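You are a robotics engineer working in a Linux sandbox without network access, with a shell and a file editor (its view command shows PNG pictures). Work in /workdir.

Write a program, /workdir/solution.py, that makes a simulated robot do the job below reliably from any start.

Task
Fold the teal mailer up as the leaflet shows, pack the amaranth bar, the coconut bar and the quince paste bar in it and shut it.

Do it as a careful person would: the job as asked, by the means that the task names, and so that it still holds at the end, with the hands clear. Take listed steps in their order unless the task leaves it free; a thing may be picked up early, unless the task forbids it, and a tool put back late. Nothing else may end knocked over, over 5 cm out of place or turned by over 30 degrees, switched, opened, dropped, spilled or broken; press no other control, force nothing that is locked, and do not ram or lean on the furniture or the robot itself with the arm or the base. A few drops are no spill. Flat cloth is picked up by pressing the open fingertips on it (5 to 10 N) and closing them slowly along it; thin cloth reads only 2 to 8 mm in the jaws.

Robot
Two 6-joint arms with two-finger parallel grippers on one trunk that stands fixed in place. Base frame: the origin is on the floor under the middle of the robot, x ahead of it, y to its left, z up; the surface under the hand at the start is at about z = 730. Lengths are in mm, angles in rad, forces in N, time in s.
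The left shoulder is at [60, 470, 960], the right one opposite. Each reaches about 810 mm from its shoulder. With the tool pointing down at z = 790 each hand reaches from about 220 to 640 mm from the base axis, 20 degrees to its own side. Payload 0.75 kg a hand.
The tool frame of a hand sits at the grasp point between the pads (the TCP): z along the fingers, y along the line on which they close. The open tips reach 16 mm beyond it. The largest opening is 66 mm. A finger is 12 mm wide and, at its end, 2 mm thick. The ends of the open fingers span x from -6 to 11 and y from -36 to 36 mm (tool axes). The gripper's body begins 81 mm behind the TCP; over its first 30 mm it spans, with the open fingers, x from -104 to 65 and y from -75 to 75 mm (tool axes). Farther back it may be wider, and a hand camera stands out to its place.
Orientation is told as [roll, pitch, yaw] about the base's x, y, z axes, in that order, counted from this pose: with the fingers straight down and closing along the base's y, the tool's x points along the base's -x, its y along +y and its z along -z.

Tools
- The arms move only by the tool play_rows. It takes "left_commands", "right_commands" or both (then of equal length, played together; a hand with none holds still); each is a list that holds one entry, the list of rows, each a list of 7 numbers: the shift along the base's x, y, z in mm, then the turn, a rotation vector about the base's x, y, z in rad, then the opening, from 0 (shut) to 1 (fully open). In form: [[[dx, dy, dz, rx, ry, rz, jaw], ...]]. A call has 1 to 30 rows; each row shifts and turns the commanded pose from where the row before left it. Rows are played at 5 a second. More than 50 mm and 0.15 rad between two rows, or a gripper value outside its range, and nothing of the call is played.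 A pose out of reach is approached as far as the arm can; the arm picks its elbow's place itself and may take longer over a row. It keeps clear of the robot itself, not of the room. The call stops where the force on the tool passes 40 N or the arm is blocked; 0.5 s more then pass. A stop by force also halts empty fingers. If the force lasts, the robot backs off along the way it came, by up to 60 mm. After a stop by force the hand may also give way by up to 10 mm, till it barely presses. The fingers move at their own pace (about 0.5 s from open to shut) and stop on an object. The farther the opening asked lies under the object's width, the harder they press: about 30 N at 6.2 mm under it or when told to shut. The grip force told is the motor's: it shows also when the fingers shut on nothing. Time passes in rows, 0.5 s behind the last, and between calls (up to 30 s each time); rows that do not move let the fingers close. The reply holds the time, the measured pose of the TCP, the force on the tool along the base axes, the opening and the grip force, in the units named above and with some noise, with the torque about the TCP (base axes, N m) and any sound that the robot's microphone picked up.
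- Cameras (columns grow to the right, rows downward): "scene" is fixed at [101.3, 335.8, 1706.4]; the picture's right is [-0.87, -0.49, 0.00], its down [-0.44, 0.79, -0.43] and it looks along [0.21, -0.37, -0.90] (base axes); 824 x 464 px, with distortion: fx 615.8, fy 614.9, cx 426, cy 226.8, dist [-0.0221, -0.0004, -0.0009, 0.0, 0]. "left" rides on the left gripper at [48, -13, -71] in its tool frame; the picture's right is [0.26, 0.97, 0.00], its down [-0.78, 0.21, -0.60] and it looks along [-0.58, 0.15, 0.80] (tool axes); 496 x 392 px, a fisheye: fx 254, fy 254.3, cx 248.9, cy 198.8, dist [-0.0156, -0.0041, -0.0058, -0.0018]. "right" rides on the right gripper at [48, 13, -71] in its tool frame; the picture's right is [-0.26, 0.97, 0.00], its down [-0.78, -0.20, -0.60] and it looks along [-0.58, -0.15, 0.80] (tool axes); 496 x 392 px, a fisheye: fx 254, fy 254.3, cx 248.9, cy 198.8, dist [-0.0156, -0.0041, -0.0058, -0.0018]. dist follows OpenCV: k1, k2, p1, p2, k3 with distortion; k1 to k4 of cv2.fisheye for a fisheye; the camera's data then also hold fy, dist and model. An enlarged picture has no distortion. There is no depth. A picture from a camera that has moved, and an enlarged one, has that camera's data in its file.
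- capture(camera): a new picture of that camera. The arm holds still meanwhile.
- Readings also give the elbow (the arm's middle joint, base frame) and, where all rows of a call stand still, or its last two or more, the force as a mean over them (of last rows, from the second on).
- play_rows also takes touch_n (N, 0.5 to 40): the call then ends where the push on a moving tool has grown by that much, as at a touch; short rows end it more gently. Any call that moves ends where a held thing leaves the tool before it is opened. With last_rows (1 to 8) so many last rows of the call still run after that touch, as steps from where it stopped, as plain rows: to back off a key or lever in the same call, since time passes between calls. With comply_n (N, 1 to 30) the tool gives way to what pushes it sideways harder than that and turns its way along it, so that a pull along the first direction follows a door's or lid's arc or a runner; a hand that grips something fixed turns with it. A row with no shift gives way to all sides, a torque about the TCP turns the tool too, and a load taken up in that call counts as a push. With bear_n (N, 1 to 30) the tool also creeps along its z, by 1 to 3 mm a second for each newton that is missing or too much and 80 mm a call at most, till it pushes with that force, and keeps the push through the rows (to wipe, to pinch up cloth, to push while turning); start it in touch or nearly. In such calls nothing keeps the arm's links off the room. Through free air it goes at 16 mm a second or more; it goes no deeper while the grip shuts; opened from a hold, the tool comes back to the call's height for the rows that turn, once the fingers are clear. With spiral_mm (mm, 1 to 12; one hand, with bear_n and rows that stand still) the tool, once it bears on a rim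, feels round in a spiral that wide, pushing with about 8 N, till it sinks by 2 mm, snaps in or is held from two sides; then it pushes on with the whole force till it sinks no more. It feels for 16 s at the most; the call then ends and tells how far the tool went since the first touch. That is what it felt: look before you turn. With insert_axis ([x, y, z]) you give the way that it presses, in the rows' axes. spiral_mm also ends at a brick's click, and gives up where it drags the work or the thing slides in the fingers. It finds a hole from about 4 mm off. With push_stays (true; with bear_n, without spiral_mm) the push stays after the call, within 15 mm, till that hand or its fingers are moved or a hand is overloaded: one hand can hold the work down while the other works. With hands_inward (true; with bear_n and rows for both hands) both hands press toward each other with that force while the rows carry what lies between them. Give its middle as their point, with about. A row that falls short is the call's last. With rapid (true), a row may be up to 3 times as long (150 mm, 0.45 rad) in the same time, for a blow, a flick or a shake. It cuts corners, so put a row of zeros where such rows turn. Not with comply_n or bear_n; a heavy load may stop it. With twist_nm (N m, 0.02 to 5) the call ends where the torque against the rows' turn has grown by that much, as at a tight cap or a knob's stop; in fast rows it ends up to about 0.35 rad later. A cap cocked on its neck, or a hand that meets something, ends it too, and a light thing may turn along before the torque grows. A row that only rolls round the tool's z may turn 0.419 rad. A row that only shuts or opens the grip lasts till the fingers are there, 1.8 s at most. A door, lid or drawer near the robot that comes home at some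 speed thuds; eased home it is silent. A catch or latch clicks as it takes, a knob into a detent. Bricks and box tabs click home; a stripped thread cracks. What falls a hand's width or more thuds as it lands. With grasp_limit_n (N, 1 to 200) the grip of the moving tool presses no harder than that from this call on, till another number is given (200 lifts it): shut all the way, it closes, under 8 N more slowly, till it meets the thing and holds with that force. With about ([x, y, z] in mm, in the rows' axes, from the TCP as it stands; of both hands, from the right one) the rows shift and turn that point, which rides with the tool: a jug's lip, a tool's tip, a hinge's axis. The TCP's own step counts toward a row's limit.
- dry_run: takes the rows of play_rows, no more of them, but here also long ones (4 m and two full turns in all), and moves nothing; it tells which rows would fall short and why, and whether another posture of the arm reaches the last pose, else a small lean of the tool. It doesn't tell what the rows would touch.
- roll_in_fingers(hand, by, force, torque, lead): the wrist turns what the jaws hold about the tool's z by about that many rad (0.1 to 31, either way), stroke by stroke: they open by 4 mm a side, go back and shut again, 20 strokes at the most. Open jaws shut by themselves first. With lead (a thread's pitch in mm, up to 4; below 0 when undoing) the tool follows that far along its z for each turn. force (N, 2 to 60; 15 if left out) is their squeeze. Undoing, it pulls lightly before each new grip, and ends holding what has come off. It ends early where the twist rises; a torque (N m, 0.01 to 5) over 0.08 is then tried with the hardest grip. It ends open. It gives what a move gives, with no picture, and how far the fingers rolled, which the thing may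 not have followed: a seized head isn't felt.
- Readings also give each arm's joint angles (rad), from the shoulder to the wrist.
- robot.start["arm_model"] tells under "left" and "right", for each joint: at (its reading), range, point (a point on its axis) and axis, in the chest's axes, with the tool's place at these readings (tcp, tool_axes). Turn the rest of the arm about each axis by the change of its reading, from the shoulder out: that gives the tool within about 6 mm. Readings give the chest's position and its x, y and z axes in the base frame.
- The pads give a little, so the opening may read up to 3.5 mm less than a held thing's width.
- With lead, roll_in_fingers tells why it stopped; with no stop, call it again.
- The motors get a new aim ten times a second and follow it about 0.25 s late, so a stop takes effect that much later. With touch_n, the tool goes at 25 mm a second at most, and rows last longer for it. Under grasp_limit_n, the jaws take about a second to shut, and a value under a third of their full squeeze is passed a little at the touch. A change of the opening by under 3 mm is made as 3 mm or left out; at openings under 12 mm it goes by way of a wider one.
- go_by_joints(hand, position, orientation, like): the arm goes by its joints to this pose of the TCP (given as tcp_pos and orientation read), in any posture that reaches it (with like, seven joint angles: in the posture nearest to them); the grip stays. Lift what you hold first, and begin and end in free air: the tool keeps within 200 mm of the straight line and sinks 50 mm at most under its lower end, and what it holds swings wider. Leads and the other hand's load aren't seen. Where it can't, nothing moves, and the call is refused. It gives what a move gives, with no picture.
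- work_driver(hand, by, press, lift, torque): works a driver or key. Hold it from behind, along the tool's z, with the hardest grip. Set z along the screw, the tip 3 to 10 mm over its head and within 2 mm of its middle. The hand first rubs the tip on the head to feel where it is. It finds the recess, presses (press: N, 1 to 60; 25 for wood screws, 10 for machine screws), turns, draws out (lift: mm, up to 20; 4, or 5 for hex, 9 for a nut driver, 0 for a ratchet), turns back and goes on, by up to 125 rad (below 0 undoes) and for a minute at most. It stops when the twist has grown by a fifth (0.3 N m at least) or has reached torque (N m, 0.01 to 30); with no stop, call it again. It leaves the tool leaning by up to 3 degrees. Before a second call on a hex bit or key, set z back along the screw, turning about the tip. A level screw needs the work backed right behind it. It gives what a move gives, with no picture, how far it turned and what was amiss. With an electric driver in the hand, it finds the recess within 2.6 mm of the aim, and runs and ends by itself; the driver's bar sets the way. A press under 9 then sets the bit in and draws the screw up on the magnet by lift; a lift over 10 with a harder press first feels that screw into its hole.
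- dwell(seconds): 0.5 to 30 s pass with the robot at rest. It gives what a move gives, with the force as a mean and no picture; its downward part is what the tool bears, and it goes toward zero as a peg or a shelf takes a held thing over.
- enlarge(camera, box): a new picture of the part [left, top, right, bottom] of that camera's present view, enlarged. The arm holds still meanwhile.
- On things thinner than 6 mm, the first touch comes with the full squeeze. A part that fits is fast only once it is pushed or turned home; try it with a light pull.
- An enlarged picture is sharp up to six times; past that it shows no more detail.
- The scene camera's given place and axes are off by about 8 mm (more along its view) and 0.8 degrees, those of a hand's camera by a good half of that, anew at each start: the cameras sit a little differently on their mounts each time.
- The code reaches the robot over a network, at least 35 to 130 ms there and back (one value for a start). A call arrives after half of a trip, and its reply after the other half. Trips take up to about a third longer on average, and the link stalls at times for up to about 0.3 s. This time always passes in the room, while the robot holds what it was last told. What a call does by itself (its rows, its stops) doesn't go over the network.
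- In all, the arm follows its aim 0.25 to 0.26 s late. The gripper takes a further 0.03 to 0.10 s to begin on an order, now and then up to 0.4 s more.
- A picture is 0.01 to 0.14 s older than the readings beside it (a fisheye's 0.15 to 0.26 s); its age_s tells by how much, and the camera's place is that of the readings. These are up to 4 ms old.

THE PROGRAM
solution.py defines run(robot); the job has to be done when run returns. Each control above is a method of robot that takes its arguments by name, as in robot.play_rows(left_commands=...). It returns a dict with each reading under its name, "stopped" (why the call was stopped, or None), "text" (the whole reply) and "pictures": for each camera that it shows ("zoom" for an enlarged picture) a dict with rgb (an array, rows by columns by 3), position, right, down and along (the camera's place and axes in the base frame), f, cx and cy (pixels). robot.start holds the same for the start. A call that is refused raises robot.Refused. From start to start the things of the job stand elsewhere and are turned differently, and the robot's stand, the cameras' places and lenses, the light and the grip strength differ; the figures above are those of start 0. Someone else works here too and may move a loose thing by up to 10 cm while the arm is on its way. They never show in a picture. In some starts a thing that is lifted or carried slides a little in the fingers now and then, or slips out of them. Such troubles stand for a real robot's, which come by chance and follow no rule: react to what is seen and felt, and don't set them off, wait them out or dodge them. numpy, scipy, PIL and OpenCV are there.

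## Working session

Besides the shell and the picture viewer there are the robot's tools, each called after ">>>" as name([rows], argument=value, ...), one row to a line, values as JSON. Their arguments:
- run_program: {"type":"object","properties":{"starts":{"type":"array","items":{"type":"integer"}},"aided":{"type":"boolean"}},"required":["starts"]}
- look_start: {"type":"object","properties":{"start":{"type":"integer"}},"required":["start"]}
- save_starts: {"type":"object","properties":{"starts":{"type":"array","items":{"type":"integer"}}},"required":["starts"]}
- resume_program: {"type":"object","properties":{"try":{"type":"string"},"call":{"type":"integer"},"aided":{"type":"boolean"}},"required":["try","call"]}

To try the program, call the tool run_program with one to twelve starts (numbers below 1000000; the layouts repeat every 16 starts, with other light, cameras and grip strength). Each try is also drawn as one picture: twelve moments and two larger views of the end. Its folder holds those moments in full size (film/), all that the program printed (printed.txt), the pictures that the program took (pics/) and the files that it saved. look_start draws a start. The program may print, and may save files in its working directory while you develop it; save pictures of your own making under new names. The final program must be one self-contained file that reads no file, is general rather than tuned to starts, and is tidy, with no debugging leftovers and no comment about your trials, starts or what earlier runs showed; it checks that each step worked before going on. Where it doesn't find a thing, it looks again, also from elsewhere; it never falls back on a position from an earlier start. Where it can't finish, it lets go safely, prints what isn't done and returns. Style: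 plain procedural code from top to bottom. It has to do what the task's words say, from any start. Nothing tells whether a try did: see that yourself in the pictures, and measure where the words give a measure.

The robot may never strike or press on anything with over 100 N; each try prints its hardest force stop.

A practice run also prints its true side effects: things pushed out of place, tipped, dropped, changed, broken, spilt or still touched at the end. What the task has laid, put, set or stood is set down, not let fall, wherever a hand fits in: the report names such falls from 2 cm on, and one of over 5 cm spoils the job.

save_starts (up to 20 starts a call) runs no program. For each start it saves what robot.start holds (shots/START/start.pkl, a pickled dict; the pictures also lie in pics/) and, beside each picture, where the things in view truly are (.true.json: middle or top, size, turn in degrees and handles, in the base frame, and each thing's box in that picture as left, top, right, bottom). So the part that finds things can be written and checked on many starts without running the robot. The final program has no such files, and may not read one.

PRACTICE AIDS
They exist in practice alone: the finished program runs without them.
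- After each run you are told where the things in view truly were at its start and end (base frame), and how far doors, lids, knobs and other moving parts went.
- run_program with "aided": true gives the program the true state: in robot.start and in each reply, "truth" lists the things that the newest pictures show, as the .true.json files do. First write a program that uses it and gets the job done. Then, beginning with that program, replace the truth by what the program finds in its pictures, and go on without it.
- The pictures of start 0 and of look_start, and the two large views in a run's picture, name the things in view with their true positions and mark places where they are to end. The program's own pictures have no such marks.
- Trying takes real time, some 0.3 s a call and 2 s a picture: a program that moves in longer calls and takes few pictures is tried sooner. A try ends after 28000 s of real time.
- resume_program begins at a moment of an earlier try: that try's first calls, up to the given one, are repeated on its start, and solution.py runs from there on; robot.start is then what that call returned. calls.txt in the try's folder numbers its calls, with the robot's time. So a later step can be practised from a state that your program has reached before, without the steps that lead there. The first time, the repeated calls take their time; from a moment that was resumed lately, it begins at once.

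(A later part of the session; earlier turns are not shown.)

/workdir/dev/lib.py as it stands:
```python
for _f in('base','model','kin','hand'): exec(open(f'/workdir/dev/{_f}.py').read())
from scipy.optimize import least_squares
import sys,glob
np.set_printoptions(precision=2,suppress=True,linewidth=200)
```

```bash
cd /workdir; cat src/e_drag.py src/f_fold.py dev/harness.py dev/mk.sh dev/f6.py
```

```text
# ---------------------------------------------------------------- moving the mailer on the table

FACING = -np.pi / 2                             # the lid points away from the robot
PLATFORM = 262.                                 # nearer than this the hands meet the robot's platform
TRAILING = 9.                                   # how far a dragging fingertip stays behind its command
PRESS_SPOTS = [(-178, 0), (178, 0), (-113, 0), (113, 0), (-100, 80), (100, 80), (0, 236), (0, 160), (-50, -82), (50, -82), (0, 0)]


def in_easy_reach(hand, tip, turn):
    try:
        return joints_for(hand, tip, turn)[1] < SHOULDER_STOP - .05
    except GiveUp:
        return False


def pressing_turn(hand, tips):
    """The least outward lean at which the hand reaches all these places; None if there is none."""
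    for lean in (18, 24, 30, 36):
        turn = leaning(lean, 100 * SIDE[hand], 180 - 40 * SIDE[hand])
        if all(tip[0] > PLATFORM + 15 and in_easy_reach(hand, tip, turn) for tip in tips[[0, len(tips) // 2, -1]]):
            return turn
    return None


def drag_plan(centre, angle, spots):
    """For each hand a spot to press, its way and the hand's turn, to slide the mailer to a new place."""
    parts = np.linspace(0, 1, int(max(np.linalg.norm(centre - box.centre) / 9, abs(angle) / .05)) + 2)
    ways = [np.array([box.centre + (centre - box.centre) * part + about_z(angle * part) @ box.turn @ [*spot, 0]
                      for part in parts]) for spot in spots]
    usable = {hand: [(way, turn) for way in ways for turn in [pressing_turn(hand, way)] if turn is not None]
              for hand in SIDE}
    pairs = [(np.linalg.norm(a[0][0] - b[0][0]), {LEFT: a, RIGHT: b}) for a in usable[LEFT] for b in usable[RIGHT]
             if (a[0] - b[0])[:, 1].min() > 110 and np.linalg.norm(a[0][0] - b[0][0]) > 175]
    return max(pairs, key=lambda pair: pair[0])[1] if pairs else None


def drag(plan):
    travel_both({hand: (way[0] + 45 * UP, turn, 0) for hand, (way, turn) in plan.items()})
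    play({hand: rows_to(hand, way[0] + 1.5 * UP, step=12) for hand, (way, _) in plan.items()})
    rows = {}
    for hand, (way, _) in plan.items():
        last = way[-1] - way[-2]
        slack = last * min(TRAILING, 3 * np.linalg.norm(way[-1] - way[0])) / (np.linalg.norm(last) + 1e-6)
        shifts = [np.zeros(3)] * 5 + list(np.diff(way, axis=0)) + [slack / 2] * 2 + [np.zeros(3)]
        rows[hand] = [[*map(float, shift), 0., 0., 0., 0.] for shift in shifts]
    play(rows, bear_n=6)
    for hand in SIDE:
        sb(hand, 'dragged'); note('   way end', in_box(plan[hand][0][-1]))
    play({hand: [[*map(float, 12 * UP - np.array(part[-2][:3]) * .5), 0., 0., 0., 0.]] * 5 for hand, part in rows.items()})
    for hand in SIDE:
        resync(hand)


def find_again(radius, turn):
    box.centre, box.turn, quality = search_mailer(scene_view(), world.scene_camera,
                                                  np.radians(np.arange(-turn, turn + 1, 3)), radius)
    return watch()


def slide_to(x, y, spots=PRESS_SPOTS, near=8, square=3):
    """Slide the mailer, lid away from the robot, to this place, with a fingertip of each hand on it."""
    goal = np.array([x, y, box.centre[2]])
    for _ in range(7):
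        angle = (FACING - heading(box.turn) + np.pi) % (2 * np.pi) - np.pi
        if np.linalg.norm(goal - box.centre) < near and abs(angle) < np.radians(square):
            return
        for turned, shifted in ((1, 1), (.5, 0), (.3, 0), (.5, .5), (0, 1), (.15, 0)):
            centre = box.centre + shifted * (goal - box.centre)
            plan = drag_plan(centre, turned * angle, spots) if abs(turned * angle) < 1 else None
            if plan:
                break
        else:
            raise GiveUp('the mailer lies where the hands can not slide it')
        drag(plan)
        box.centre, box.turn = centre, about_z(turned * angle) @ box.turn
        tell(f'aimed {turned} {shifted}')
        find_again(80, 30)
        tell('dragged')
    raise GiveUp('the mailer does not slide to the working place')


# ---------------------------------------------------------------- raising panels

def toe(turn, jaw):
    """From between the fingers' ends to the lowest corner of the lower finger."""
    corners = np.array([(x, y * (jaw * OPENING / 2 + .5), 0) for x in (-5, 5) for y in (-1, 1)]) @ turn.T
    weights = np.exp(2 * (corners[:, 2].min() - corners[:, 2]))
    return weights @ corners / weights.sum()


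def hold(hand, spot, turn, force=14):
    """Press the shut fingertips on a flat part of the mailer."""
    point = at(*own(hand, *spot, HALF_CARD))
    travel(hand, point - 95 * turn[:, 2], turn, 0)
    place_tip(hand, point - 9 * turn[:, 2], tries=1)
    touch_down(hand, point - toe(turn, 0), force)
    sb(hand, 'hold')


def toe_to_edge(hand, edge, out, force):
    """Set the lower finger on the table outside an edge and slide it in till it pushes on the edge."""
    arm = arms[hand]
    reach, foot = toe(arm.turn, arm.jaw), np.array([*edge[:2], box.centre[2] - HALF_CARD])
    place_tip(hand, foot + 8 * out + 8 * UP - reach)
    arm.offset = arm.offset + (foot[2] - reach[2] - touch_down(hand, foot + 8 * out - reach, 2.5)) * UP
    move(hand, foot - reach, push=-force * out - 4 * UP, step=4)


def swing(hand, way, pushes, step=9):
    """Lead the lower finger's end through these points."""
    reach = toe(arms[hand].turn, arms[hand].jaw)
    return play({hand: [row for point, push in zip(way, pushes)
                        for row in rows_to(hand, point - reach, push=push, step=step)]})


def prise(hand, crease, panel, edge, top, force, give=0):
    """Push on a flat panel's edge and carry it up; once it has slipped off, it stays a little raised."""
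    out = unit((on_panel(panel, edge) - on_panel(crease, PANELS[crease].pivot + edge * np.abs(PANELS[crease].axis))) * [1, 1, 0])
    toe_to_edge(hand, on_panel(panel, edge), out, force)
    way = [on_panel(panel, edge, {crease: angle}) - give * out for angle in np.linspace(0, top, 7)[1:]]
    swing(hand, way, [-force * out + 1.5 * UP] * 6, 14)
    move(hand, way[-1] + 20 * out - toe(arms[hand].turn, arms[hand].jaw), push=np.zeros(3), step=14)


def behind(hand, panel, edge, angles, depth):
    """Where the lower finger's end is when it lies `depth` behind a panel's edge, and the way it pushes."""
    frame = box.turn @ panel_frames({**box.angles, **angles})[panel][0]
    inward, normal = frame @ np.cross(PANELS[panel].axis, UP), frame[:, 2]
    along = arms[hand].turn[:, 2] - frame @ PANELS[panel].axis * (arms[hand].turn[:, 2] @ frame @ PANELS[panel].axis)
    point = on_panel(panel, edge, angles) + depth * (unit(along) if along @ normal < 0 else inward)
    return np.array([*point[:2], max(point[2], box.centre[2] + 1)]), normal

# ---- dev harness
import builtins, pickle, traceback, copy
np.set_printoptions(precision=1, suppress=True, linewidth=220)
_log = open('log.txt', 'w'); TRUTH = {}; REC = []; LEADLOG = []
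def note(*a): builtins.print(*a, file=_log, flush=True)
SHORT = {'back wall': 'back', 'front wall': 'front', 'lid': 'lid', 'tuck flap': 'tuck'}
for _h in SIDE:
    for _c, _d in (('outer wall', 'outer'), ('wall top', 'top'), ('inner wall', 'inner'), ('front ear', 'front ear'), ('back ear', 'back ear'), ('lid wing', 'wing')): SHORT[_h + ' ' + _c] = _h + ' ' + _d
def true_angles(): return {SHORT[k[12:]]: t['now'] for k, t in TRUTH.items() if 'now' in t and k[12:] in SHORT}
class Spy:
    def __init__(s, r, n=0):
        s.r, s.n, s.start, s.Refused = r, n, r.start, r.Refused; s.keep(r.start)
    def keep(s, r):
        for t in r.get('truth') or []: TRUTH[t['name']] = t
    def __getattr__(s, k):
        def f(**kw):
            s.n += 1; r = getattr(s.r, k)(**kw); s.keep(r)
            if k in ('capture', 'enlarge'):
                cam = kw['camera']
                try: pose = world.scene_camera if cam == 'scene' else hand_camera(cam)
                except Exception: pose = None
                REC.append(dict(n=s.n, kind=k, cam=cam, pose=pose, box=copy.deepcopy(vars(box)), truth=copy.deepcopy(TRUTH), fresh=[t['name'] for t in r.get('truth') or []], tips={h: tip_pose(h) for h in SIDE}, jaws={h: arms[h].jaw for h in SIDE}))
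            else:
                for l in r['text'].split('\n'):
                    if not l.startswith(('left', 'right', 'chest', 'clock', 'stops so')) and l.strip(): note('  TEXT', s.n, l[:200])
            return r
        return f
def short(a): return ' '.join(f"{''.join(w[0] for w in k.split()[:-1]).upper()}{k.split()[-1]}={v:.0f}" for k, v in a.items() if abs(v) > 1.5)
def tell(tag=''):
    m = TRUTH.get('teal mailer')
    note(f'[{world.robot.n} t={world.reply["clock"]:.0f}]', tag, '| est', box.centre[:2], round(np.degrees(heading(box.turn)), 1), short(box.angles), *(('| true', m['centre'][:2], m['yaw'], m['tilt'], short(true_angles())) if m else ()))
def snap(tag='', use=True):
    pic = mailer_zoom(40)
    if use and TRUTH: box.angles = true_angles()
    n = watch(picture=pic); tell(f'{tag} ({n})')
def sb(hand, tag=''):
    note('  ', tag, hand[0], 'tip', in_box(tip_pose(hand)[0]), 'plan', in_box(tip_pose(hand, arms[hand].joints)[0]), 'F', np.array(world.reply[hand + '_ft_force']) @ box.turn, 'w', world.reply[hand + '_width'])
def checkpoint(name):
    w = {k: v for k, v in vars(world).items() if k not in ('robot', 'reply')}
    pickle.dump(dict(world=w, box=vars(box), arms={h: vars(a) for h, a in arms.items()}, n=world.robot.n, truth=TRUTH), open(name + '.pkl', 'wb')); note('CHECKPOINT', name, 'after call', world.robot.n, 'clock', world.reply['clock'])
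def resume(robot, path):
    d = pickle.load(open('/workdir/runs/' + path + '.pkl', 'rb')); TRUTH.update(d['truth'])
    vars(world).update(d['world']); vars(box).update(d['box'])
    for h in arms: vars(arms[h]).update(d['arms'][h])
    world.robot, world.reply = robot, robot.start; robot.n = d['n']
def run(robot):
    try: body(Spy(robot))
    except Exception: note(traceback.format_exc())
    finally: pickle.dump(REC, open('rec.pkl', 'wb')); pickle.dump(LEADLOG, open('lead.pkl', 'wb'))

import os
START = int(os.getcwd().split('start')[-1].split('_')[0])
def st(hand, tag, use=False):
    snap(tag, use=use); p = in_box(tip_pose(hand)[0] + toe(arms[hand].turn, arms[hand].jaw)); note('      toe', p, 'tip', in_box(tip_pose(hand)[0]), 'plan', in_box(tip_pose(hand, arms[hand].joints)[0]), 'F', np.array(world.reply[hand + '_ft_force']) @ box.turn, 'w', world.reply[hand + '_width'])
cd /workdir; cat src/[a-y]_*.py dev/harness.py dev/$1.py > solution.py; python3 -m py_compile solution.py

def ear_point(hand, name, e, gap=6, r=38, z=30):
    return on_panel(name, own(hand, 79.9 + r, (51.5 + z) * (1 if 'back' in name else -1), -gap), {name: e})
def ears(hand):
    name = hand + ' back ear'; turn = tool(hand, 40, -5, -45)
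    p = ear_point(hand, name, 0, 14)
    travel(hand, p - 70 * turn[:, 2], turn, 0); look(hand)
    place_tip(hand, ear_point(hand, name, 0, 14), tries=1)
    move(hand, *[ear_point(hand, name, e) for e in range(0, 96, 19)], step=9); st(hand, 'ear 1')
    move(hand, *[ear_point(hand, name, e, 10) for e in (70, 45, 30)], step=12); draw_back(hand, 70); st(hand, 'ear 1 off', True)
    e0 = box.angles[name]; turn = tool(hand, 40, -82, -90)
    p = ear_point(hand, name, e0, 22)
    travel(hand, p + 75 * UP - 30 * turn[:, 2], tool(hand, 20, -60, -75), 0)
    travel(hand, p + 45 * UP - 10 * turn[:, 2], turn, 0); look(hand)
    place_tip(hand, ear_point(hand, name, e0, 22), tries=1); st(hand, 'ear 2 ready')
    move(hand, *[ear_point(hand, name, e, g) for e, g in ((70, 10), (95, 6), (115, 5), (135, 5), (150, 5))], step=9); st(hand, 'ear 2')
    wait(8)
    move(hand, *[ear_point(hand, name, e, 8) for e in (125, 100, 75)], step=12); draw_back(hand, 60); st(hand, 'ear 2 off', True)
    name = hand + ' front ear'; turn = tool(hand, 20, -80, -90)
    p = ear_point(hand, name, 0, 14)
    travel(hand, p - 70 * turn[:, 2], turn, 0); look(hand)
    place_tip(hand, ear_point(hand, name, 0, 14), tries=1)
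    move(hand, *[ear_point(hand, name, e) for e in range(0, 151, 25)], step=9); st(hand, 'front ear')
    wait(8)
    move(hand, *[ear_point(hand, name, e, 8) for e in (125, 100, 75)], step=12); draw_back(hand, 60); st(hand, 'front ear off', True)
    stand_aside(hand)
def body(robot):
    resume(robot, '030_start15/c5')
    turn = tool(RIGHT, 38, 0, 0, (8, 90)); o = toe(turn, 1); edge = np.array([15, 211.4, -1.5])
    a0 = box.angles['back']; l0 = box.angles['lid']; out = box.turn[:, 1]
    p0 = behind(RIGHT, 'lid', edge, {}, 18)[0]
    travel(RIGHT, at(110, 60, 190), turn, 1)
    travel(RIGHT, p0 + 8 * out - 85 * turn[:, 2] - o, turn, 1); look(RIGHT)
    p0 = behind(RIGHT, 'lid', edge, {}, 18)[0]
    place_tip(RIGHT, p0 + 8 * out - o, tries=1); st(RIGHT, 'ready')
    for A in (np.arange(a0, 50, 8), np.arange(58, 91, 8), np.arange(98, 139, 8)):
        W = [behind(RIGHT, 'lid', edge, {'back': a, 'lid': l0 + min(10, (a - a0) / 3)}, np.interp(a, [25, 70], [16, 26])) for a in A]
        swing(RIGHT, [w[0] for w in W], [1.5 * w[1] for w in W], 14); st(RIGHT, 'back')
    wait(30); wait(8); st(RIGHT, 'dwelt')
    W = [behind(RIGHT, 'lid', edge + (0, 0, -2), {'back': a}, 20) for a in np.arange(135, 74, -12)]
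    swing(RIGHT, [w[0] for w in W], [0 * w[1] for w in W], 20); lift(RIGHT, 60); st(RIGHT, 'back done', True)
    stand_aside(RIGHT)
    checkpoint('c6')
    ears(RIGHT)
    checkpoint('c7')
```

View /workdir/start0/pics/000_scene.png

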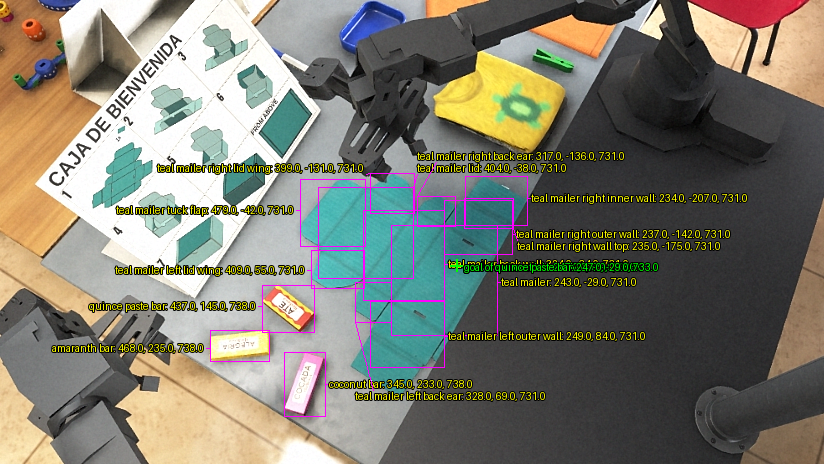

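```bash
cd /workdir; ls runs | tail -30; cat runs/031_start15/log.txt | cut -c1-260; cat dev/pl2.py dev/f3.py dev/f4.py dev/f5.py dev/mont.py
```

```text
015_start3
016_start10
016_start15
016_start6
016_start8
017_start15
017_start6
018_start15
018_start6
019_start15
019_start6
020_start15
020_start22
020_start31
020_start6
021_start15
021_start22
021_start6
022_start15
022_start31
022_start47
023_start15
024_start15
025_start15
026_start15
027_start15
028_start15
029_start15
030_start15
031_start15
look right 136 [1.  0.2 0.7] moved [-1.5  0.7  0.5] offset [ 0.4  0.1 -0.1]
[145 t=253] ready (176) | est [376.9 -56.1] -90.0 back=25 tuck=103 front=82 | true [377.0, -54.0] -90.0 0 front=82 back=25 tuck=103
      toe [ 15.7 201.4  48.8] tip [ 11.7 168.7  56.5] plan [ 11.7 168.7  56.5] F [ 3.9 -6.2  1.5] w 65.9
[147 t=255] back (69) | est [377.1 -55.9] -90.0 back=25 tuck=103 front=82 | true [377.0, -54.0] -90.0 0 front=82 back=51 tuck=103 lid=4
      toe [ 14.1 143.8 107.5] tip [ 10.2 111.1 115.2] plan [ 11.2 111.1 114.5] F [-3.6  6.7 -1.3] w 65.9
[149 t=258] back (48) | est [381.3 -56. ] -90.0 back=25 tuck=103 front=82 | true [377.0, -54.0] -90.0 0 front=82 back=92 tuck=103 lid=8
      toe [ 15.2  35.2 133.7] tip [ 11.2   2.5 141.4] plan [ 11.1   3.6 140.8] F [-2.8  5.7 -1.4] w 65.9
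[151 t=261] back (48) | est [377.1 -55.7] -90.1 back=25 tuck=103 front=82 | true [377.0, -54.0] -90.0 0 LBear=-2 front=82 back=92 tuck=103 lid=11
      toe [ 15.5 -50.4  80.5] tip [ 11.7 -83.1  88.2] plan [ 11.4 -83.4  88.6] F [-0.7  1.6  4.1] w 65.9
[154 t=301] dwelt (47) | est [376.9 -55.6] -90.0 back=25 tuck=103 front=82 | true [376.0, -54.0] -90.0 0 LBear=-7 front=82 back=92 tuck=103 lid=11
      toe [ 16.2 -53.7  75.8] tip [ 12.3 -86.5  83.5] plan [ 11.5 -83.1  88.6] F [-0.6  1.   1.8] w 65.9
[157 t=305] back done (128) | est [376.6 -55.6] -90.0 front=82 back=77 tuck=104 | true [376.0, -54.0] -90.0 0 front=82 back=77 tuck=104
      toe [ 16.   95.1 190.1] tip [ 12.1  62.3 197.8] plan [ 11.8  61.9 199.4] F [ 0.1  0.7 -3.1] w 65.9
CHECKPOINT c6 after call 158 clock 308.7
look right 201 [0.5 0.3 0.4] moved [-0.7  0.9 -0.3] offset [0.4 0.1 0.4]
[163 t=317] ear 1 (28) | est [379.4 -56.2] -90.6 front=82 back=77 tuck=104 | true [376.0, -54.0] -90.0 2 Louter=2 front=82 back=77 RBear=89 tuck=104
      toe [86.6 14.7 34.3] tip [83.8 18.  36.8] plan [82.7 17.3 37.7] F [ 4.  -2.5  1.1] w 0.0
[166 t=320] ear 1 off (77) | est [376.2 -55.6] -90.1 front=82 back=77 RBear=44 tuck=104 | true [376.0, -54.0] -90.0 0 front=82 back=77 RBear=44 tuck=104
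      toe [165.3  41.5  82.5] tip [162.6  44.8  85. ] plan [163.4  45.   85. ] F [-1.   4.  -2.1] w 0.0
look right 65 [0.3 0.8 0.4] moved [ 0.9  2.  -0.7] offset [0.4 0.1 0. ]
[171 t=329] ear 2 ready (41) | est [374.2 -55.5] -90.4 front=82 back=77 RBear=44 tuck=104 | true [376.0, -54.0] -89.0 0 front=82 back=77 RBear=40 tuck=104
      toe [121.5  47.   32.8] tip [121.6  50.8  36. ] plan [121.6  50.8  36. ] F [ 8.4 -5.1  9.8] w 0.0
[173 t=333] ear 2 (57) | est [381.2 -55.8] -91.0 front=82 back=77 RBear=44 tuck=104 | true [376.0, -54.0] -89.0 0 front=82 back=70 RBear=138 tuck=104
      toe [50.2 23.  28.1] tip [50.2 26.8 31.3] plan [49.  28.8 34.4] F [ 4.  -2.3  2.8] w 0.0
[177 t=345] ear 2 off (156) | est [377. -55.] -89.9 front=82 back=69 RBear=82 tuck=104 | true [376.0, -53.0] -89.0 0 front=82 back=69 RBear=82 tuck=104
      toe [101.2 -16.1  80.8] tip [101.4 -12.2  84. ] plan [102.3 -12.2  83.7] F [-3.   2.1 -1.7] w 0.0
look right 174 [1.  0.5 0.6] moved [ 1.  -0.4 -0.3] offset [ 0.4  0.1 -0.7]
[182 t=352] front ear (29) | est [383.9 -52.6] -91.1 front=82 back=69 RBear=82 tuck=104 | true [398.0, -46.0] -81.0 0 front=89 RFear=16 back=69 RBear=82 tuck=104
      toe [ 55.1 -40.2  29.3] tip [ 55.1 -35.5  31. ] plan [ 52.4 -36.8  33. ] F [ 3.2 -2.5  2. ] w 0.0
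[186 t=364] front ear off (80) | est [396.5 -47.4] -82.2 front=82 RFear=16 back=69 RBear=82 tuck=104 | true [398.0, -46.0] -81.0 0 front=82 RFear=16 back=69 RBear=82 tuck=104
      toe [ 95.5 -73.5  89.3] tip [ 96.1 -68.8  91. ] plan [ 96.4 -69.5  91.3] F [-2.2  3.4 -2.9] w 0.0
CHECKPOINT c7 after call 187 clock 366.6
exec(open('/workdir/dev/lib2.py').read()); exec(open('/workdir/src/f_fold.py').read())
import itertools
np.set_printoptions(precision=0,suppress=True,linewidth=200)
box.centre=np.zeros(3); box.turn=np.eye(3); box.angles={}
_s=open('/workdir/dev/pl.py').read()
exec(_s[_s.index('def boxes'):_s.index('def _pp')]); exec(_s[_s.index('def hand_pts'):_s.index('def tcp')])
def _pp():
    o={}
    for n,p in PANELS.items():
        poly=p.outline; lo,hi=poly.min(0),poly.max(0); g=np.array(np.meshgrid(np.arange(lo[0]+2,hi[0],8),np.arange(lo[1]+2,hi[1],8))).reshape(2,-1).T; g=g[inside(poly,g)]
        e=[a+(b-a)*t for a,b in zip(poly,np.roll(poly,-1,0)) for t in np.arange(0,1,4/np.linalg.norm(b-a))]
        g=np.vstack([g,e]); o[n]=np.column_stack([g,0*g[:,0]])
    return o
PP=_pp(); NAMES=list(PP)
def cloud(ang):
    T=panel_frames(ang); return np.vstack([PP[n]@T[n][0].T+T[n][1] for n in NAMES]),np.concatenate([[i]*len(PP[n]) for i,n in enumerate(NAMES)])
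def T(lean,toward,spin,l2=0,t2=0): return tool(RIGHT,lean,toward,spin,(l2,t2))
def S(p,ang,jaw=0,tg=(),usetoe=True): return (np.array(p,float),cloud(ang),jaw,tg,usetoe)
MC=about_z(-np.pi/2)
def tcp(p,R,jaw,usetoe=True): return np.array(p,float)-(toe(R,jaw) if usetoe else 0)-R@TIP
def assess(h,steps,Rs,c=(380,-60),other=None):
    o=dict(body=(99,''),fing=(99,''),floor=999,plat=999,q5=9,q2=0,q6=0,q4=0,hand=99,deep=0,ymin=999,ymax=-999); c=np.array([*c,731.])
    if not isinstance(Rs,list): Rs=[Rs]*len(steps)
    for k,((tip,(P,L),jaw,tg,ut),R) in enumerate(zip(steps,Rs)):
        w=jaw*66; p=tcp(tip,R,jaw,ut); q=(P-p)@R; near=np.abs(q).max(1)<200; q=q[near]; l=L[near]
        d=body_d(h,q)-1.5
        if d.size and d.min()<o['body'][0]: i,j=np.unravel_index(d.argmin(),d.shape); o['body']=(round(d.min()),f'{BN[j]}/{NAMES[l[i]]}@{k}')
        d=np.minimum(fing_d(q,w,1),fing_d(q,w,-1))-1.5; t=np.isin(l,[NAMES.index(n) for n in tg])
        if (~t).any() and d[~t].min()<o['fing'][0]: o['fing']=(round(d[~t].min()),f'{NAMES[l[~t][d[~t].argmin()]]}@{k}')
        if t.any(): o['deep']=min(o['deep'],round(d[t].min()))
        H=hand_pts(h,w)@R.T+p; o['floor']=min(o['floor'],round(H[:-48,2].min())); W=H@MC.T+c
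        low=W[W[:,2]<780]
        if len(low): o['ymin']=min(o['ymin'],round(low[:,1].min())); o['ymax']=max(o['ymax'],round(low[:,1].max()))
        o['plat']=min(o['plat'],round(np.maximum(W[:,0]-182,W[:,2]-836).min()))
        if other is not None:
            h2,t2,R2,j2=other; q=(H-tcp(t2,R2,j2))@R2; o['hand']=min(o['hand'],round(min(body_d(h2,q).min(),fing_d(q,j2*66,1).min(),fing_d(q,j2*66,-1).min())))
        qq=inverse(h,MC@p+c,MC@R)
        if qq is None or qq[2]<.4: o['q2']=2
        else: o['q2']=max(o['q2'],round(qq[1],2)); o['q5']=min(o['q5'],round(qq[4],2),round(2.4-qq[4],2)); o['q6']=max(o['q6'],round(abs(qq[5]),1)); o['q4']=max(o['q4'],round(abs(qq[3]),1))
    return o
def score(o,low=15,fing=1.5,deep=99): return min(o['body'][0],o['fing'][0]*fing+8,o['floor']-low+10,o['plat'],(1.22-o['q2'])*200,(o['q5']-.25)*100,(2.9-o['q6'])*50,(2.8-o['q4'])*50,o['hand']-10,(o['deep']+deep)*5+10)
def search(h,steps,*grids,top=5,low=15,fing=1.5,deep=99,**kw):
    out=[]
    for g in itertools.product(*grids):
        o=assess(h,steps,T(*g),**kw); out.append((round(score(o,low,fing,deep)),g,o))
    out.sort(key=lambda v:-v[0])
    for s,a,o in out[:top]: show(a,o,s)
def show(a,o,s=''): print(s,a,' '.join(f'{k}={v[0]}({v[1]})' if isinstance(v,tuple) else f'{k}={v}' for k,v in o.items()))
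SP=range(-180,180,30)

def st(hand, tag):
    snap(tag, use=False); p = in_box(tip_pose(hand)[0] + toe(arms[hand].turn, arms[hand].jaw)); note('      toe', p, 'F', np.array(world.reply[hand + '_ft_force']) @ box.turn)
def body(robot):
    resume(robot, '022_start15/c1')
    stand_aside(RIGHT)
    hold(LEFT, (-10, 135), tool(32, 200, -60), 16)
    turn = tool(28, 0, 180, (8, 90)); o = toe(turn, 1); edge = np.array([30, 262.9, -1.5])
    travel(RIGHT, at(30, 272, 45) - o, turn, 1); look(RIGHT)
    out = box.turn[:, 1]
    toe_to_edge(RIGHT, at(*edge), out, 11)
    A = np.arange(8, 49, 8)
    swing(RIGHT, [on_panel('tuck', edge, {'tuck': a}) for a in A], [-11 * out + 1.5 * UP for a in A]); st(RIGHT, 'pass 1')
    move(RIGHT, on_panel('tuck', edge + (0, 16, 0), {'tuck': 40}) - o, push=0 * UP); snap('released')
    out = box.turn[:, 1]
    toe_to_edge(RIGHT, on_panel('tuck', edge), out, 4)
    for A in (np.arange(10, 61, 10), np.arange(70, 121, 10), np.arange(130, 181, 10)):
        swing(RIGHT, [on_panel('tuck', (30, np.interp(a, [10, 50], [260, 250]), -1.5), {'tuck': a}) + 1.5 * UP * (a > 170) * 2 for a in A],
          [4 * box.turn @ [0, -np.sin(np.radians(a + 20 * (a < 70))), np.cos(np.radians(a + 20 * (a < 70)))] for a in A]); st(RIGHT, 'pass 2')
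    wait(20); st(RIGHT, 'dwelt')
    A = np.arange(170, 79, -15)
    swing(RIGHT, [on_panel('tuck', (30, 252, -3), {'tuck': a}) for a in A], [0 * UP for a in A], 14); lift(RIGHT, 25); snap('tuck done')
    lift(LEFT, 40); hold(LEFT, (-15, 15), tool(28, 190, -70), 14); checkpoint('c2')
    turn = tool(25, 0, 180, (18, 90)); o = toe(turn, 1); edge = np.array([30, 211.4, -1.5])
    travel(RIGHT, at(30, 225, 75) - o, turn, 1); look(RIGHT)
    out = box.turn[:, 1]
    toe_to_edge(RIGHT, at(*edge), out, 4); st(RIGHT, 'in')
    for A in (np.arange(4, 17, 4), np.arange(20, 41, 5), np.arange(50, 81, 10), np.arange(90, 111, 10)):
        swing(RIGHT, [on_panel('lid', (30, np.interp(a, [12, 30, 60], [211, 203, 190]), -1.5), {'back': a, 'lid': 0}) for a in A],
              [-out * np.interp(a, [15, 30], [4, 1.5]) + UP * (a < 60) for a in A], 14); st(RIGHT, 'back')
    A = np.arange(100, 39, -15)
    swing(RIGHT, [on_panel('lid', (30, 200, -4), {'back': a, 'lid': 0}) for a in A], [0 * UP for a in A], 25); snap('back done')
    checkpoint('c3')

def st(hand, tag, use=False):
    snap(tag, use=use); p = in_box(tip_pose(hand)[0] + toe(arms[hand].turn, arms[hand].jaw)); note('      toe', p, 'F', np.array(world.reply[hand + '_ft_force']) @ box.turn)
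def body(robot):
    resume(robot, '026_start15/c2')
    lift(LEFT, 40); hold(LEFT, (-25, -10), tool(25, 180, -30), 14)
    turn = tool(25, 0, 180, (18, 90)); o = toe(turn, 1); edge = np.array([30, 211.4, -1.5])
    travel(RIGHT, at(30, 225, 75) - o, turn, 1); look(RIGHT)
    prise(RIGHT, 'back', 'lid', edge, 38, 4, 1); st(RIGHT, 'prised', True); look(RIGHT)
    out = box.turn[:, 1]; a0 = box.angles['back']; l0 = box.angles['lid']
    p0 = behind(RIGHT, 'lid', edge, {}, 18)[0]
    move(RIGHT, p0 + 14 * out - o, step=14); st(RIGHT, 'ready')
    for A in (np.arange(a0, 25, 5), np.arange(30, 51, 10), np.arange(60, 71, 10)):
        W = [behind(RIGHT, 'lid', edge, {'back': a, 'lid': l0 + min(10, a - a0)}, 18) for a in A]
        swing(RIGHT, [w[0] for w in W], [1.5 * w[1] for w in W], 14); st(RIGHT, 'back')
    W = [behind(RIGHT, 'lid', edge, {'back': a}, 18) for a in (60, 50, 42)]
    swing(RIGHT, [w[0] for w in W], [0 * w[1] for w in W], 25); lift(RIGHT, 50); lift(LEFT, 70); st(RIGHT, 'back done', True)
    checkpoint('c3')
    stand_aside()
    slide_to(380, -60, [(-178, 30), (178, 30), (-113, 30), (113, 30)])
    stand_aside(); snap('S2'); checkpoint('c4')
    hold(LEFT, (-25, 35), tool(28, 165, -30), 16)
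    turn = tool(8, 0, 0, (14, -90)); o = toe(turn, 1); edge = np.array([42, -110.1, -1.5])
    travel(RIGHT, at(42, -120, 45) - o, turn, 1); look(RIGHT)
    prise(RIGHT, 'front', 'front', edge, 48, 11); st(RIGHT, 'prised', True)
    out = -box.turn[:, 1]
    toe_to_edge(RIGHT, on_panel('front', edge), out, 4)
    for A in (np.arange(10, 61, 10), np.arange(70, 121, 10), np.arange(130, 181, 10)):
        rows = []
        for a in A:
            turn = tool(8, 0, 0, (np.interp(a, [60, 170], [14, 24]), -90))
            p, n = behind(RIGHT, 'front', edge, {'front': a}, 12)
            rows += rows_to(RIGHT, p + 3 * UP * (a > 170) - toe(turn, 1), turn, push=4 * n, step=9)
        play({RIGHT: rows}); st(RIGHT, 'front')
    wait(3)
    W = [behind(RIGHT, 'front', edge + (0, 0, -2), {'front': a}, 10) for a in np.arange(170, 69, -15)]
    swing(RIGHT, [w[0] for w in W], [0 * w[1] for w in W], 14); lift(RIGHT, 40); st(RIGHT, 'front done', True)
    checkpoint('c5')

def st(hand, tag, use=False):
    snap(tag, use=use); p = in_box(tip_pose(hand)[0]); note('      tip', p, 'plan', in_box(tip_pose(hand, arms[hand].joints)[0]), 'F', np.array(world.reply[hand + '_ft_force']) @ box.turn, 'w', world.reply[hand + '_width'])
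def zpose(b, l, t, x=30):
    return on_panel('tuck', (x, 220, 0), {'back': b, 'lid': l - b, 'tuck': t - l}), tool(np.interp(b, [30, 110], [22, 12]), 0, 0, (t - 90, -90))
def zforce(b, l, mb, ml):
    r1 = 99.4 * np.array([np.cos(np.radians(l)), np.sin(np.radians(l))]); r0 = r1 + 59 * np.array([np.cos(np.radians(b)), np.sin(np.radians(b))])
    f = np.linalg.solve([[-r0[1], r0[0]], [-r1[1], r1[0]]], [mb, ml]); f *= min(1, 11 / np.linalg.norm(f))
    return box.turn @ [0, *f]
def body(robot):
    resume(robot, '028_start15/c4')
    hold(LEFT, (-30, -28), tool(25, 190, -60), 20)
    b0 = box.angles['back']; t0 = b0 + box.angles['tuck']
    p, turn = zpose(b0, b0, t0)
    travel(RIGHT, p - 75 * turn[:, 2], turn, .6); look(RIGHT)
    p, turn = zpose(b0, b0, t0)
    place_tip(RIGHT, p, turn, .5, tries=1); st(RIGHT, 'astride')
    play({RIGHT: rows_to(RIGHT, jaw=0) * 4}, grasp_limit_n=20); st(RIGHT, 'pinched')
    for part in ([(15, 10, 112, 0), (9, -2, 100, 0)], [(20, -9, 100, 1), (32, -14, 100, 1), (45, -20, 97, 1)], [(62, -23, 98, 1), (80, -25, 100, 1)], [(95, -14, 107, 1), (110, 0, 115, 1), (124, 14, 120, 1), (136, 26, 126, 1)]):
        rows = []
        for b, l, t, f in part:
            rows += rows_to(RIGHT, *zpose(b, l, t), push=f * zforce(b, l, 210 * (b > 30), -190) if f else 0 * UP, step=7)
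        play({RIGHT: rows}); st(RIGHT, f'z {b} {l - b} {t - l}')
    wait(25); st(RIGHT, 'dwelt')
    rows = []
    for b, l, t, f in [(120, 25, 126, .6), (105, 24, 126, .3), (90, 24, 126, 0)]:
        rows += rows_to(RIGHT, *zpose(b, l, t), push=f * zforce(b, l, 210, -190), step=9)
    play({RIGHT: rows}); st(RIGHT, 'back')
    play({RIGHT: rows_to(RIGHT, jaw=.6) * 3}); st(RIGHT, 'let go')
    draw_back(RIGHT, 70); lift(LEFT, 80); st(RIGHT, 'z done', True)
    checkpoint('c5')
import sys,glob,re
from PIL import Image, ImageDraw
# usage: mont.py run cols width pattern...
run=sorted(glob.glob(f'/workdir/runs/{sys.argv[1]}*'))[-1]; cols=int(sys.argv[2]); w=int(sys.argv[3])
fs=[]
for p in sys.argv[4:]: fs+=sorted(glob.glob(f'{run}/{p}'))
ims=[Image.open(f).convert('RGB') for f in fs]
ims=[i.resize((w,round(i.height*w/i.width)),Image.LANCZOS) for i in ims]
h=max(i.height for i in ims); rows=(len(ims)+cols-1)//cols
W=Image.new('RGB',(w*cols,h*rows))
for k,(i,f) in enumerate(zip(ims,fs)):
    ImageDraw.Draw(i).text((3,3),f.split('/')[-1][:-4],fill=(255,0,0),font_size=14); W.paste(i,(k%cols*w,k//cols*h))
W.save('/tmp/a.png'); print(len(fs),W.size)
```

```bash
cd /workdir; cat dev/pl.py | head -45; cat dev/p7.py dev/p8.py dev/lib2.py; python3 - <<'E'
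import json,glob
f=glob.glob('shots/15/pics/*scene*.true.json')[0]
d=json.load(open(f))
for t in (d if isinstance(d,list) else d.get('things',d)):
    if 'goal' in t['name'] or 'bar' in t['name'] or t['name']=='teal mailer' or 'inner' in t['name'] or 'tuck' in t['name']: print(t)
E
```

```text
exec(open('/workdir/dev/lib.py').read())
np.set_printoptions(precision=0,suppress=True,linewidth=200)
TIP=np.array([3.5,0,17.3])
def ori(lean,az,spin):
    a=np.radians(az); return rv(np.radians(lean)*np.array([-np.sin(a),np.cos(a),0]))@rot_z(np.radians(spin))@np.diag([1.,-1,-1])
def boxes(h):
    s=-SIDE[h]
    return np.array([[-21,21,-75,75,-98,-73],[-40,30,-22,22,-135,-85],[-114,-62,-24,24,-137,-94],[-65,-38,-15,15,-134,-110],[42,64,13*s-13,13*s+13,-92,-70],[20,45,7*s-8,7*s+8,-90,-82],[-32,32,-32,32,-200,-135],[-45,45,-45,45,-255,-200]],float)
BN=['rail','motor','housing','bracket','cube','stalk','wrist','wrist2']
def body_d(h,q):
    B=boxes(h); d=np.maximum(B[None,:,0::2]-q[:,None],q[:,None]-B[None,:,1::2])
    return np.linalg.norm(np.maximum(d,0),axis=2)+np.minimum(d.max(2),0)
def fing_d(q,w,s):
    a=17.3-q[:,2]; ac=np.clip(a,0,90); y=q[:,1]*s-w/2
    dx=np.maximum((np.maximum(-1.55-.339*ac,-26)-q[:,0])*.95,(q[:,0]-np.minimum(8.5+.209*ac+np.clip(ac-52,0,10),30))*.98)
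    dy=np.maximum(np.minimum(.088*ac,6)-y,(y-np.minimum(1+.408*ac,27))*.93); dz=np.maximum(-a,a-90)
    d=np.column_stack([dx,dy,dz]); return np.linalg.norm(np.maximum(d,0),axis=1)+np.minimum(d.max(1),0)
def _pp():
    o={}
    for n,(_,_,_,poly) in PANELS.items():
        poly=np.array(poly,float); lo,hi=poly.min(0),poly.max(0); g=np.array(np.meshgrid(np.arange(lo[0]+2,hi[0],7),np.arange(lo[1]+2,hi[1],7))).reshape(2,-1).T; g=g[inside(poly,g)]
        e=[a+(b-a)*t for a,b in zip(poly,np.roll(poly,-1,0)) for t in np.arange(0,1,3/np.linalg.norm(b-a))]
        g=np.vstack([g,e]); o[n]=np.column_stack([g,0*g[:,0]])
    return o
PP=_pp(); NAMES=list(PP)
def cloud(ang):
    T=panel_frames(ang); return np.vstack([PP[n]@T[n][0].T+T[n][1] for n in NAMES]),np.concatenate([[i]*len(PP[n]) for i,n in enumerate(NAMES)])
def on_panel(ang,n,p):
    R,t=panel_frames(ang)[n]; return R@np.array(p,float)+t
def hand_pts(h,w):
    P=[np.array(np.meshgrid(*[np.linspace(b[2*i],b[2*i+1],max(2,int((b[2*i+1]-b[2*i])/14)+1)) for i in range(3)])).reshape(3,-1).T for b in boxes(h)]
    for s in(1,-1):
        for a in(0,15,30,45,60,75): P.append([[x,s*(w/2+y),17.3-a] for x in(max(-1.55-.339*a,-26),min(8.5+.209*a+np.clip(a-52,0,10),30)) for y in(0,min(1+.408*a,27))])
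    return np.vstack(P)
def tcp(tip,R,w=0,f=0): return np.array(tip,float)-R@(TIP+[0,f*w/2,0])
MC=rv([0,0,-np.pi/2])
def assess(h,steps,Rs,c=(410,-100),other=None,low=0,f=0):
    """steps: (tip,cloud,w,targets). returns dict of minima"""
    o=dict(body=(99,''),fing=(99,''),floor=999,plat=999,q5=9,reach=99,q6=0,q4=0,hand=99,deep=0); c=np.array([*c,731.])
    for k,((tip,(P,L),w,tg),R) in enumerate(zip(steps,Rs)):
        p=tcp(tip,R,w,f); q=(P-p)@R; near=np.abs(q).max(1)<180; q=q[near]; l=L[near]
        d=body_d(h,q)-1.5
        if d.size and d.min()<o['body'][0]: i,j=np.unravel_index(d.argmin(),d.shape); o['body']=(round(d.min()),f'{BN[j]}/{NAMES[l[i]]}@{k}')
        d=np.minimum(fing_d(q,w,1),fing_d(q,w,-1))-1.5; t=np.isin(l,[NAMES.index(n) for n in tg])
        if (~t).any() and d[~t].min()<o['fing'][0]: o['fing']=(round(d[~t].min()),f'{NAMES[l[~t][d[~t].argmin()]]}@{k}')
exec(open('/workdir/dev/pl2.py').read())
base={'tuck':104,'back':86,'lid':1,'front':88}
base.update({f'{h} {n} ear':85 for h in SIDE for n in('front','back')})
C=(385,55); y0=-15; tg=('right inner','right top','right outer')
def ang(o,r): return {**base,'right outer':o,'right top':min(r/2+max(0,r-20)/2,95),'right inner':r-min(r/2+max(0,r-20)/2,95)}
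def inn(o,r,s=44): return on_panel('right inner',(149.2+s,y0,-2.5),ang(o,r))
for hp,hh in(((-45,-12,1.5),(20,210,0)),((-45,-12,1.5),(20,210,180)),((-40,-12,1.5),(14,240,90)),((-50,-12,1.5),(22,200,-20)),((-50,-12,1.5),(22,200,20))):
  H=(LEFT,hp,T(*hh),0); show(('hold',hp,hh),assess(LEFT,[S(hp,ang(o,r),0,('floor',)) for o,r in((0,0),(90,90))],H[2],c=C))
  for l2 in(10,):
    R=T(14,0,90,l2,-90)
    W=[(0,0),(30,16),(60,16),(90,16),(90,45),(90,70)]
    show('   stroke2',assess(RIGHT,[S(inn(o,r),ang(o,r),.6,tg) for o,r in W],R,other=H,c=C))
    W=[(50,30,14),(90,35,14),(90,60,14),(90,90,12),(90,115,8),(90,140,3)]
    Rs=[T(l,0,90,l2,-90) for o,r,l in W]
    show('   stroke3',assess(RIGHT,[S(inn(o,r,40)+R[:,1]*33*np.sign(R[0,1]),ang(o,r),1,tg,False) for (o,r,l),R in zip(W,Rs)],Rs,other=H,c=C))
    show('   pinch',assess(RIGHT,[S((80,y0,25),ang(90,180),.15,tg+('right front ear','right back ear'),False)],T(0,0,90,l2,-90),other=H,c=C))
exec(open('/workdir/dev/pl2.py').read())
base={'tuck':104,'front':88}
C=(382,-55); hp=(-125,-10,1.5); H=(LEFT,hp,T(40,180,180),0)
A=(22,40,60,90,115,140)
for x in(10,25):
 for l0,l1 in((38,20),(38,30),(44,20)):
  for sp in(0,180):
    Rs=[T(np.interp(a,[40,110],[l0,l1]),0,sp,8,90) for a in A]; st=[]
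    for a,R in zip(A,Rs):
        arms[RIGHT].turn=R; ang={**base,'back':a,'lid':8}
        st.append(S(behind(RIGHT,'lid',np.array([x,211.4,-1.5]),ang,20)[0],ang,1,('lid','tuck')))
    show((x,l0,l1,sp),assess(RIGHT,st,Rs,other=H,c=C))
    print('      q3',[round(inverse(RIGHT,MC@tcp(s[0]+(0,8,z),R,1)+(*C,731),MC@R)[2],2) for s,R,z in((st[0],Rs[0],0),(st[0],Rs[0],60),(st[1],Rs[1],0))])
import sys,glob,pickle,json
def note(*a): print(*a)
for _f in('a_geom','b_arm','c_see'): exec(open(f'/workdir/src/{_f}.py').read())
np.set_printoptions(precision=2,suppress=True,linewidth=200)
def load_pic(path):
    path=path[:-4] if path.endswith('.png') else path
    d=json.load(open(path+'.json')); d['rgb']=cv2.imread(path+'.png')[...,::-1].copy(); return d
def overlay(pic,cam,ang,col=(255,0,0),im=None,k=1):
    im=cv2.resize(pic['rgb'],None,fx=k,fy=k,interpolation=cv2.INTER_CUBIC) if im is None else im
    for q in edge_pixels(pic,cam,ang)[1]: cv2.circle(im,tuple(np.round((q+.5)*k-.5).astype(int)),1,col,-1)
    return im
def out(ims,cols=2,f='/tmp/a.png'):
    h=max(i.shape[0] for i in ims); w=max(i.shape[1] for i in ims); W=np.zeros((h*((len(ims)+cols-1)//cols),w*cols,3),np.uint8)
    for k,i in enumerate(ims): W[k//cols*h:k//cols*h+i.shape[0],k%cols*w:k%cols*w+i.shape[1]]=i
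    cv2.imwrite(f,W[...,::-1])
{'name': 'teal mailer', 'centre': [295.0, -44.0, 731.0], 'size': [166.0, 103.0, 3.0], 'yaw': -120.0, 'tilt': 0, 'foot_top_z': [730.0, 733.0], 'box': [418, 209, 507, 280]}
{'name': 'amaranth bar', 'centre': [446.0, 205.0, 738.0], 'size': [90.0, 36.0, 16.0], 'yaw': -85.0, 'tilt': 0, 'foot_top_z': [730.0, 746.0], 'box': [315, 301, 326, 309]}
{'name': 'coconut bar', 'centre': [249.0, 225.0, 738.0], 'size': [90.0, 32.0, 16.0], 'yaw': -98.0, 'tilt': 0, 'foot_top_z': [730.0, 746.0], 'box': [378, 335, 421, 378]}
{'name': 'quince paste bar', 'centre': [563.0, 185.0, 738.0], 'size': [80.0, 36.0, 16.0], 'yaw': 134.0, 'tilt': 0, 'foot_top_z': [730.0, 746.0], 'box': [288, 233, 307, 269]}
{'name': 'teal mailer left inner wall', 'centre': [383.0, 110.0, 731.0], 'handles': [[394.0, 129.0, 731.0]], 'moves': 'turns', 'axis': [0.87, -0.5, 0.0], 'pivot': [369.0, 85.0, 731.0], 'now': -0.0, 'shut_open': [90.0, 0.0], 'box': [366, 249, 406, 298]}
```

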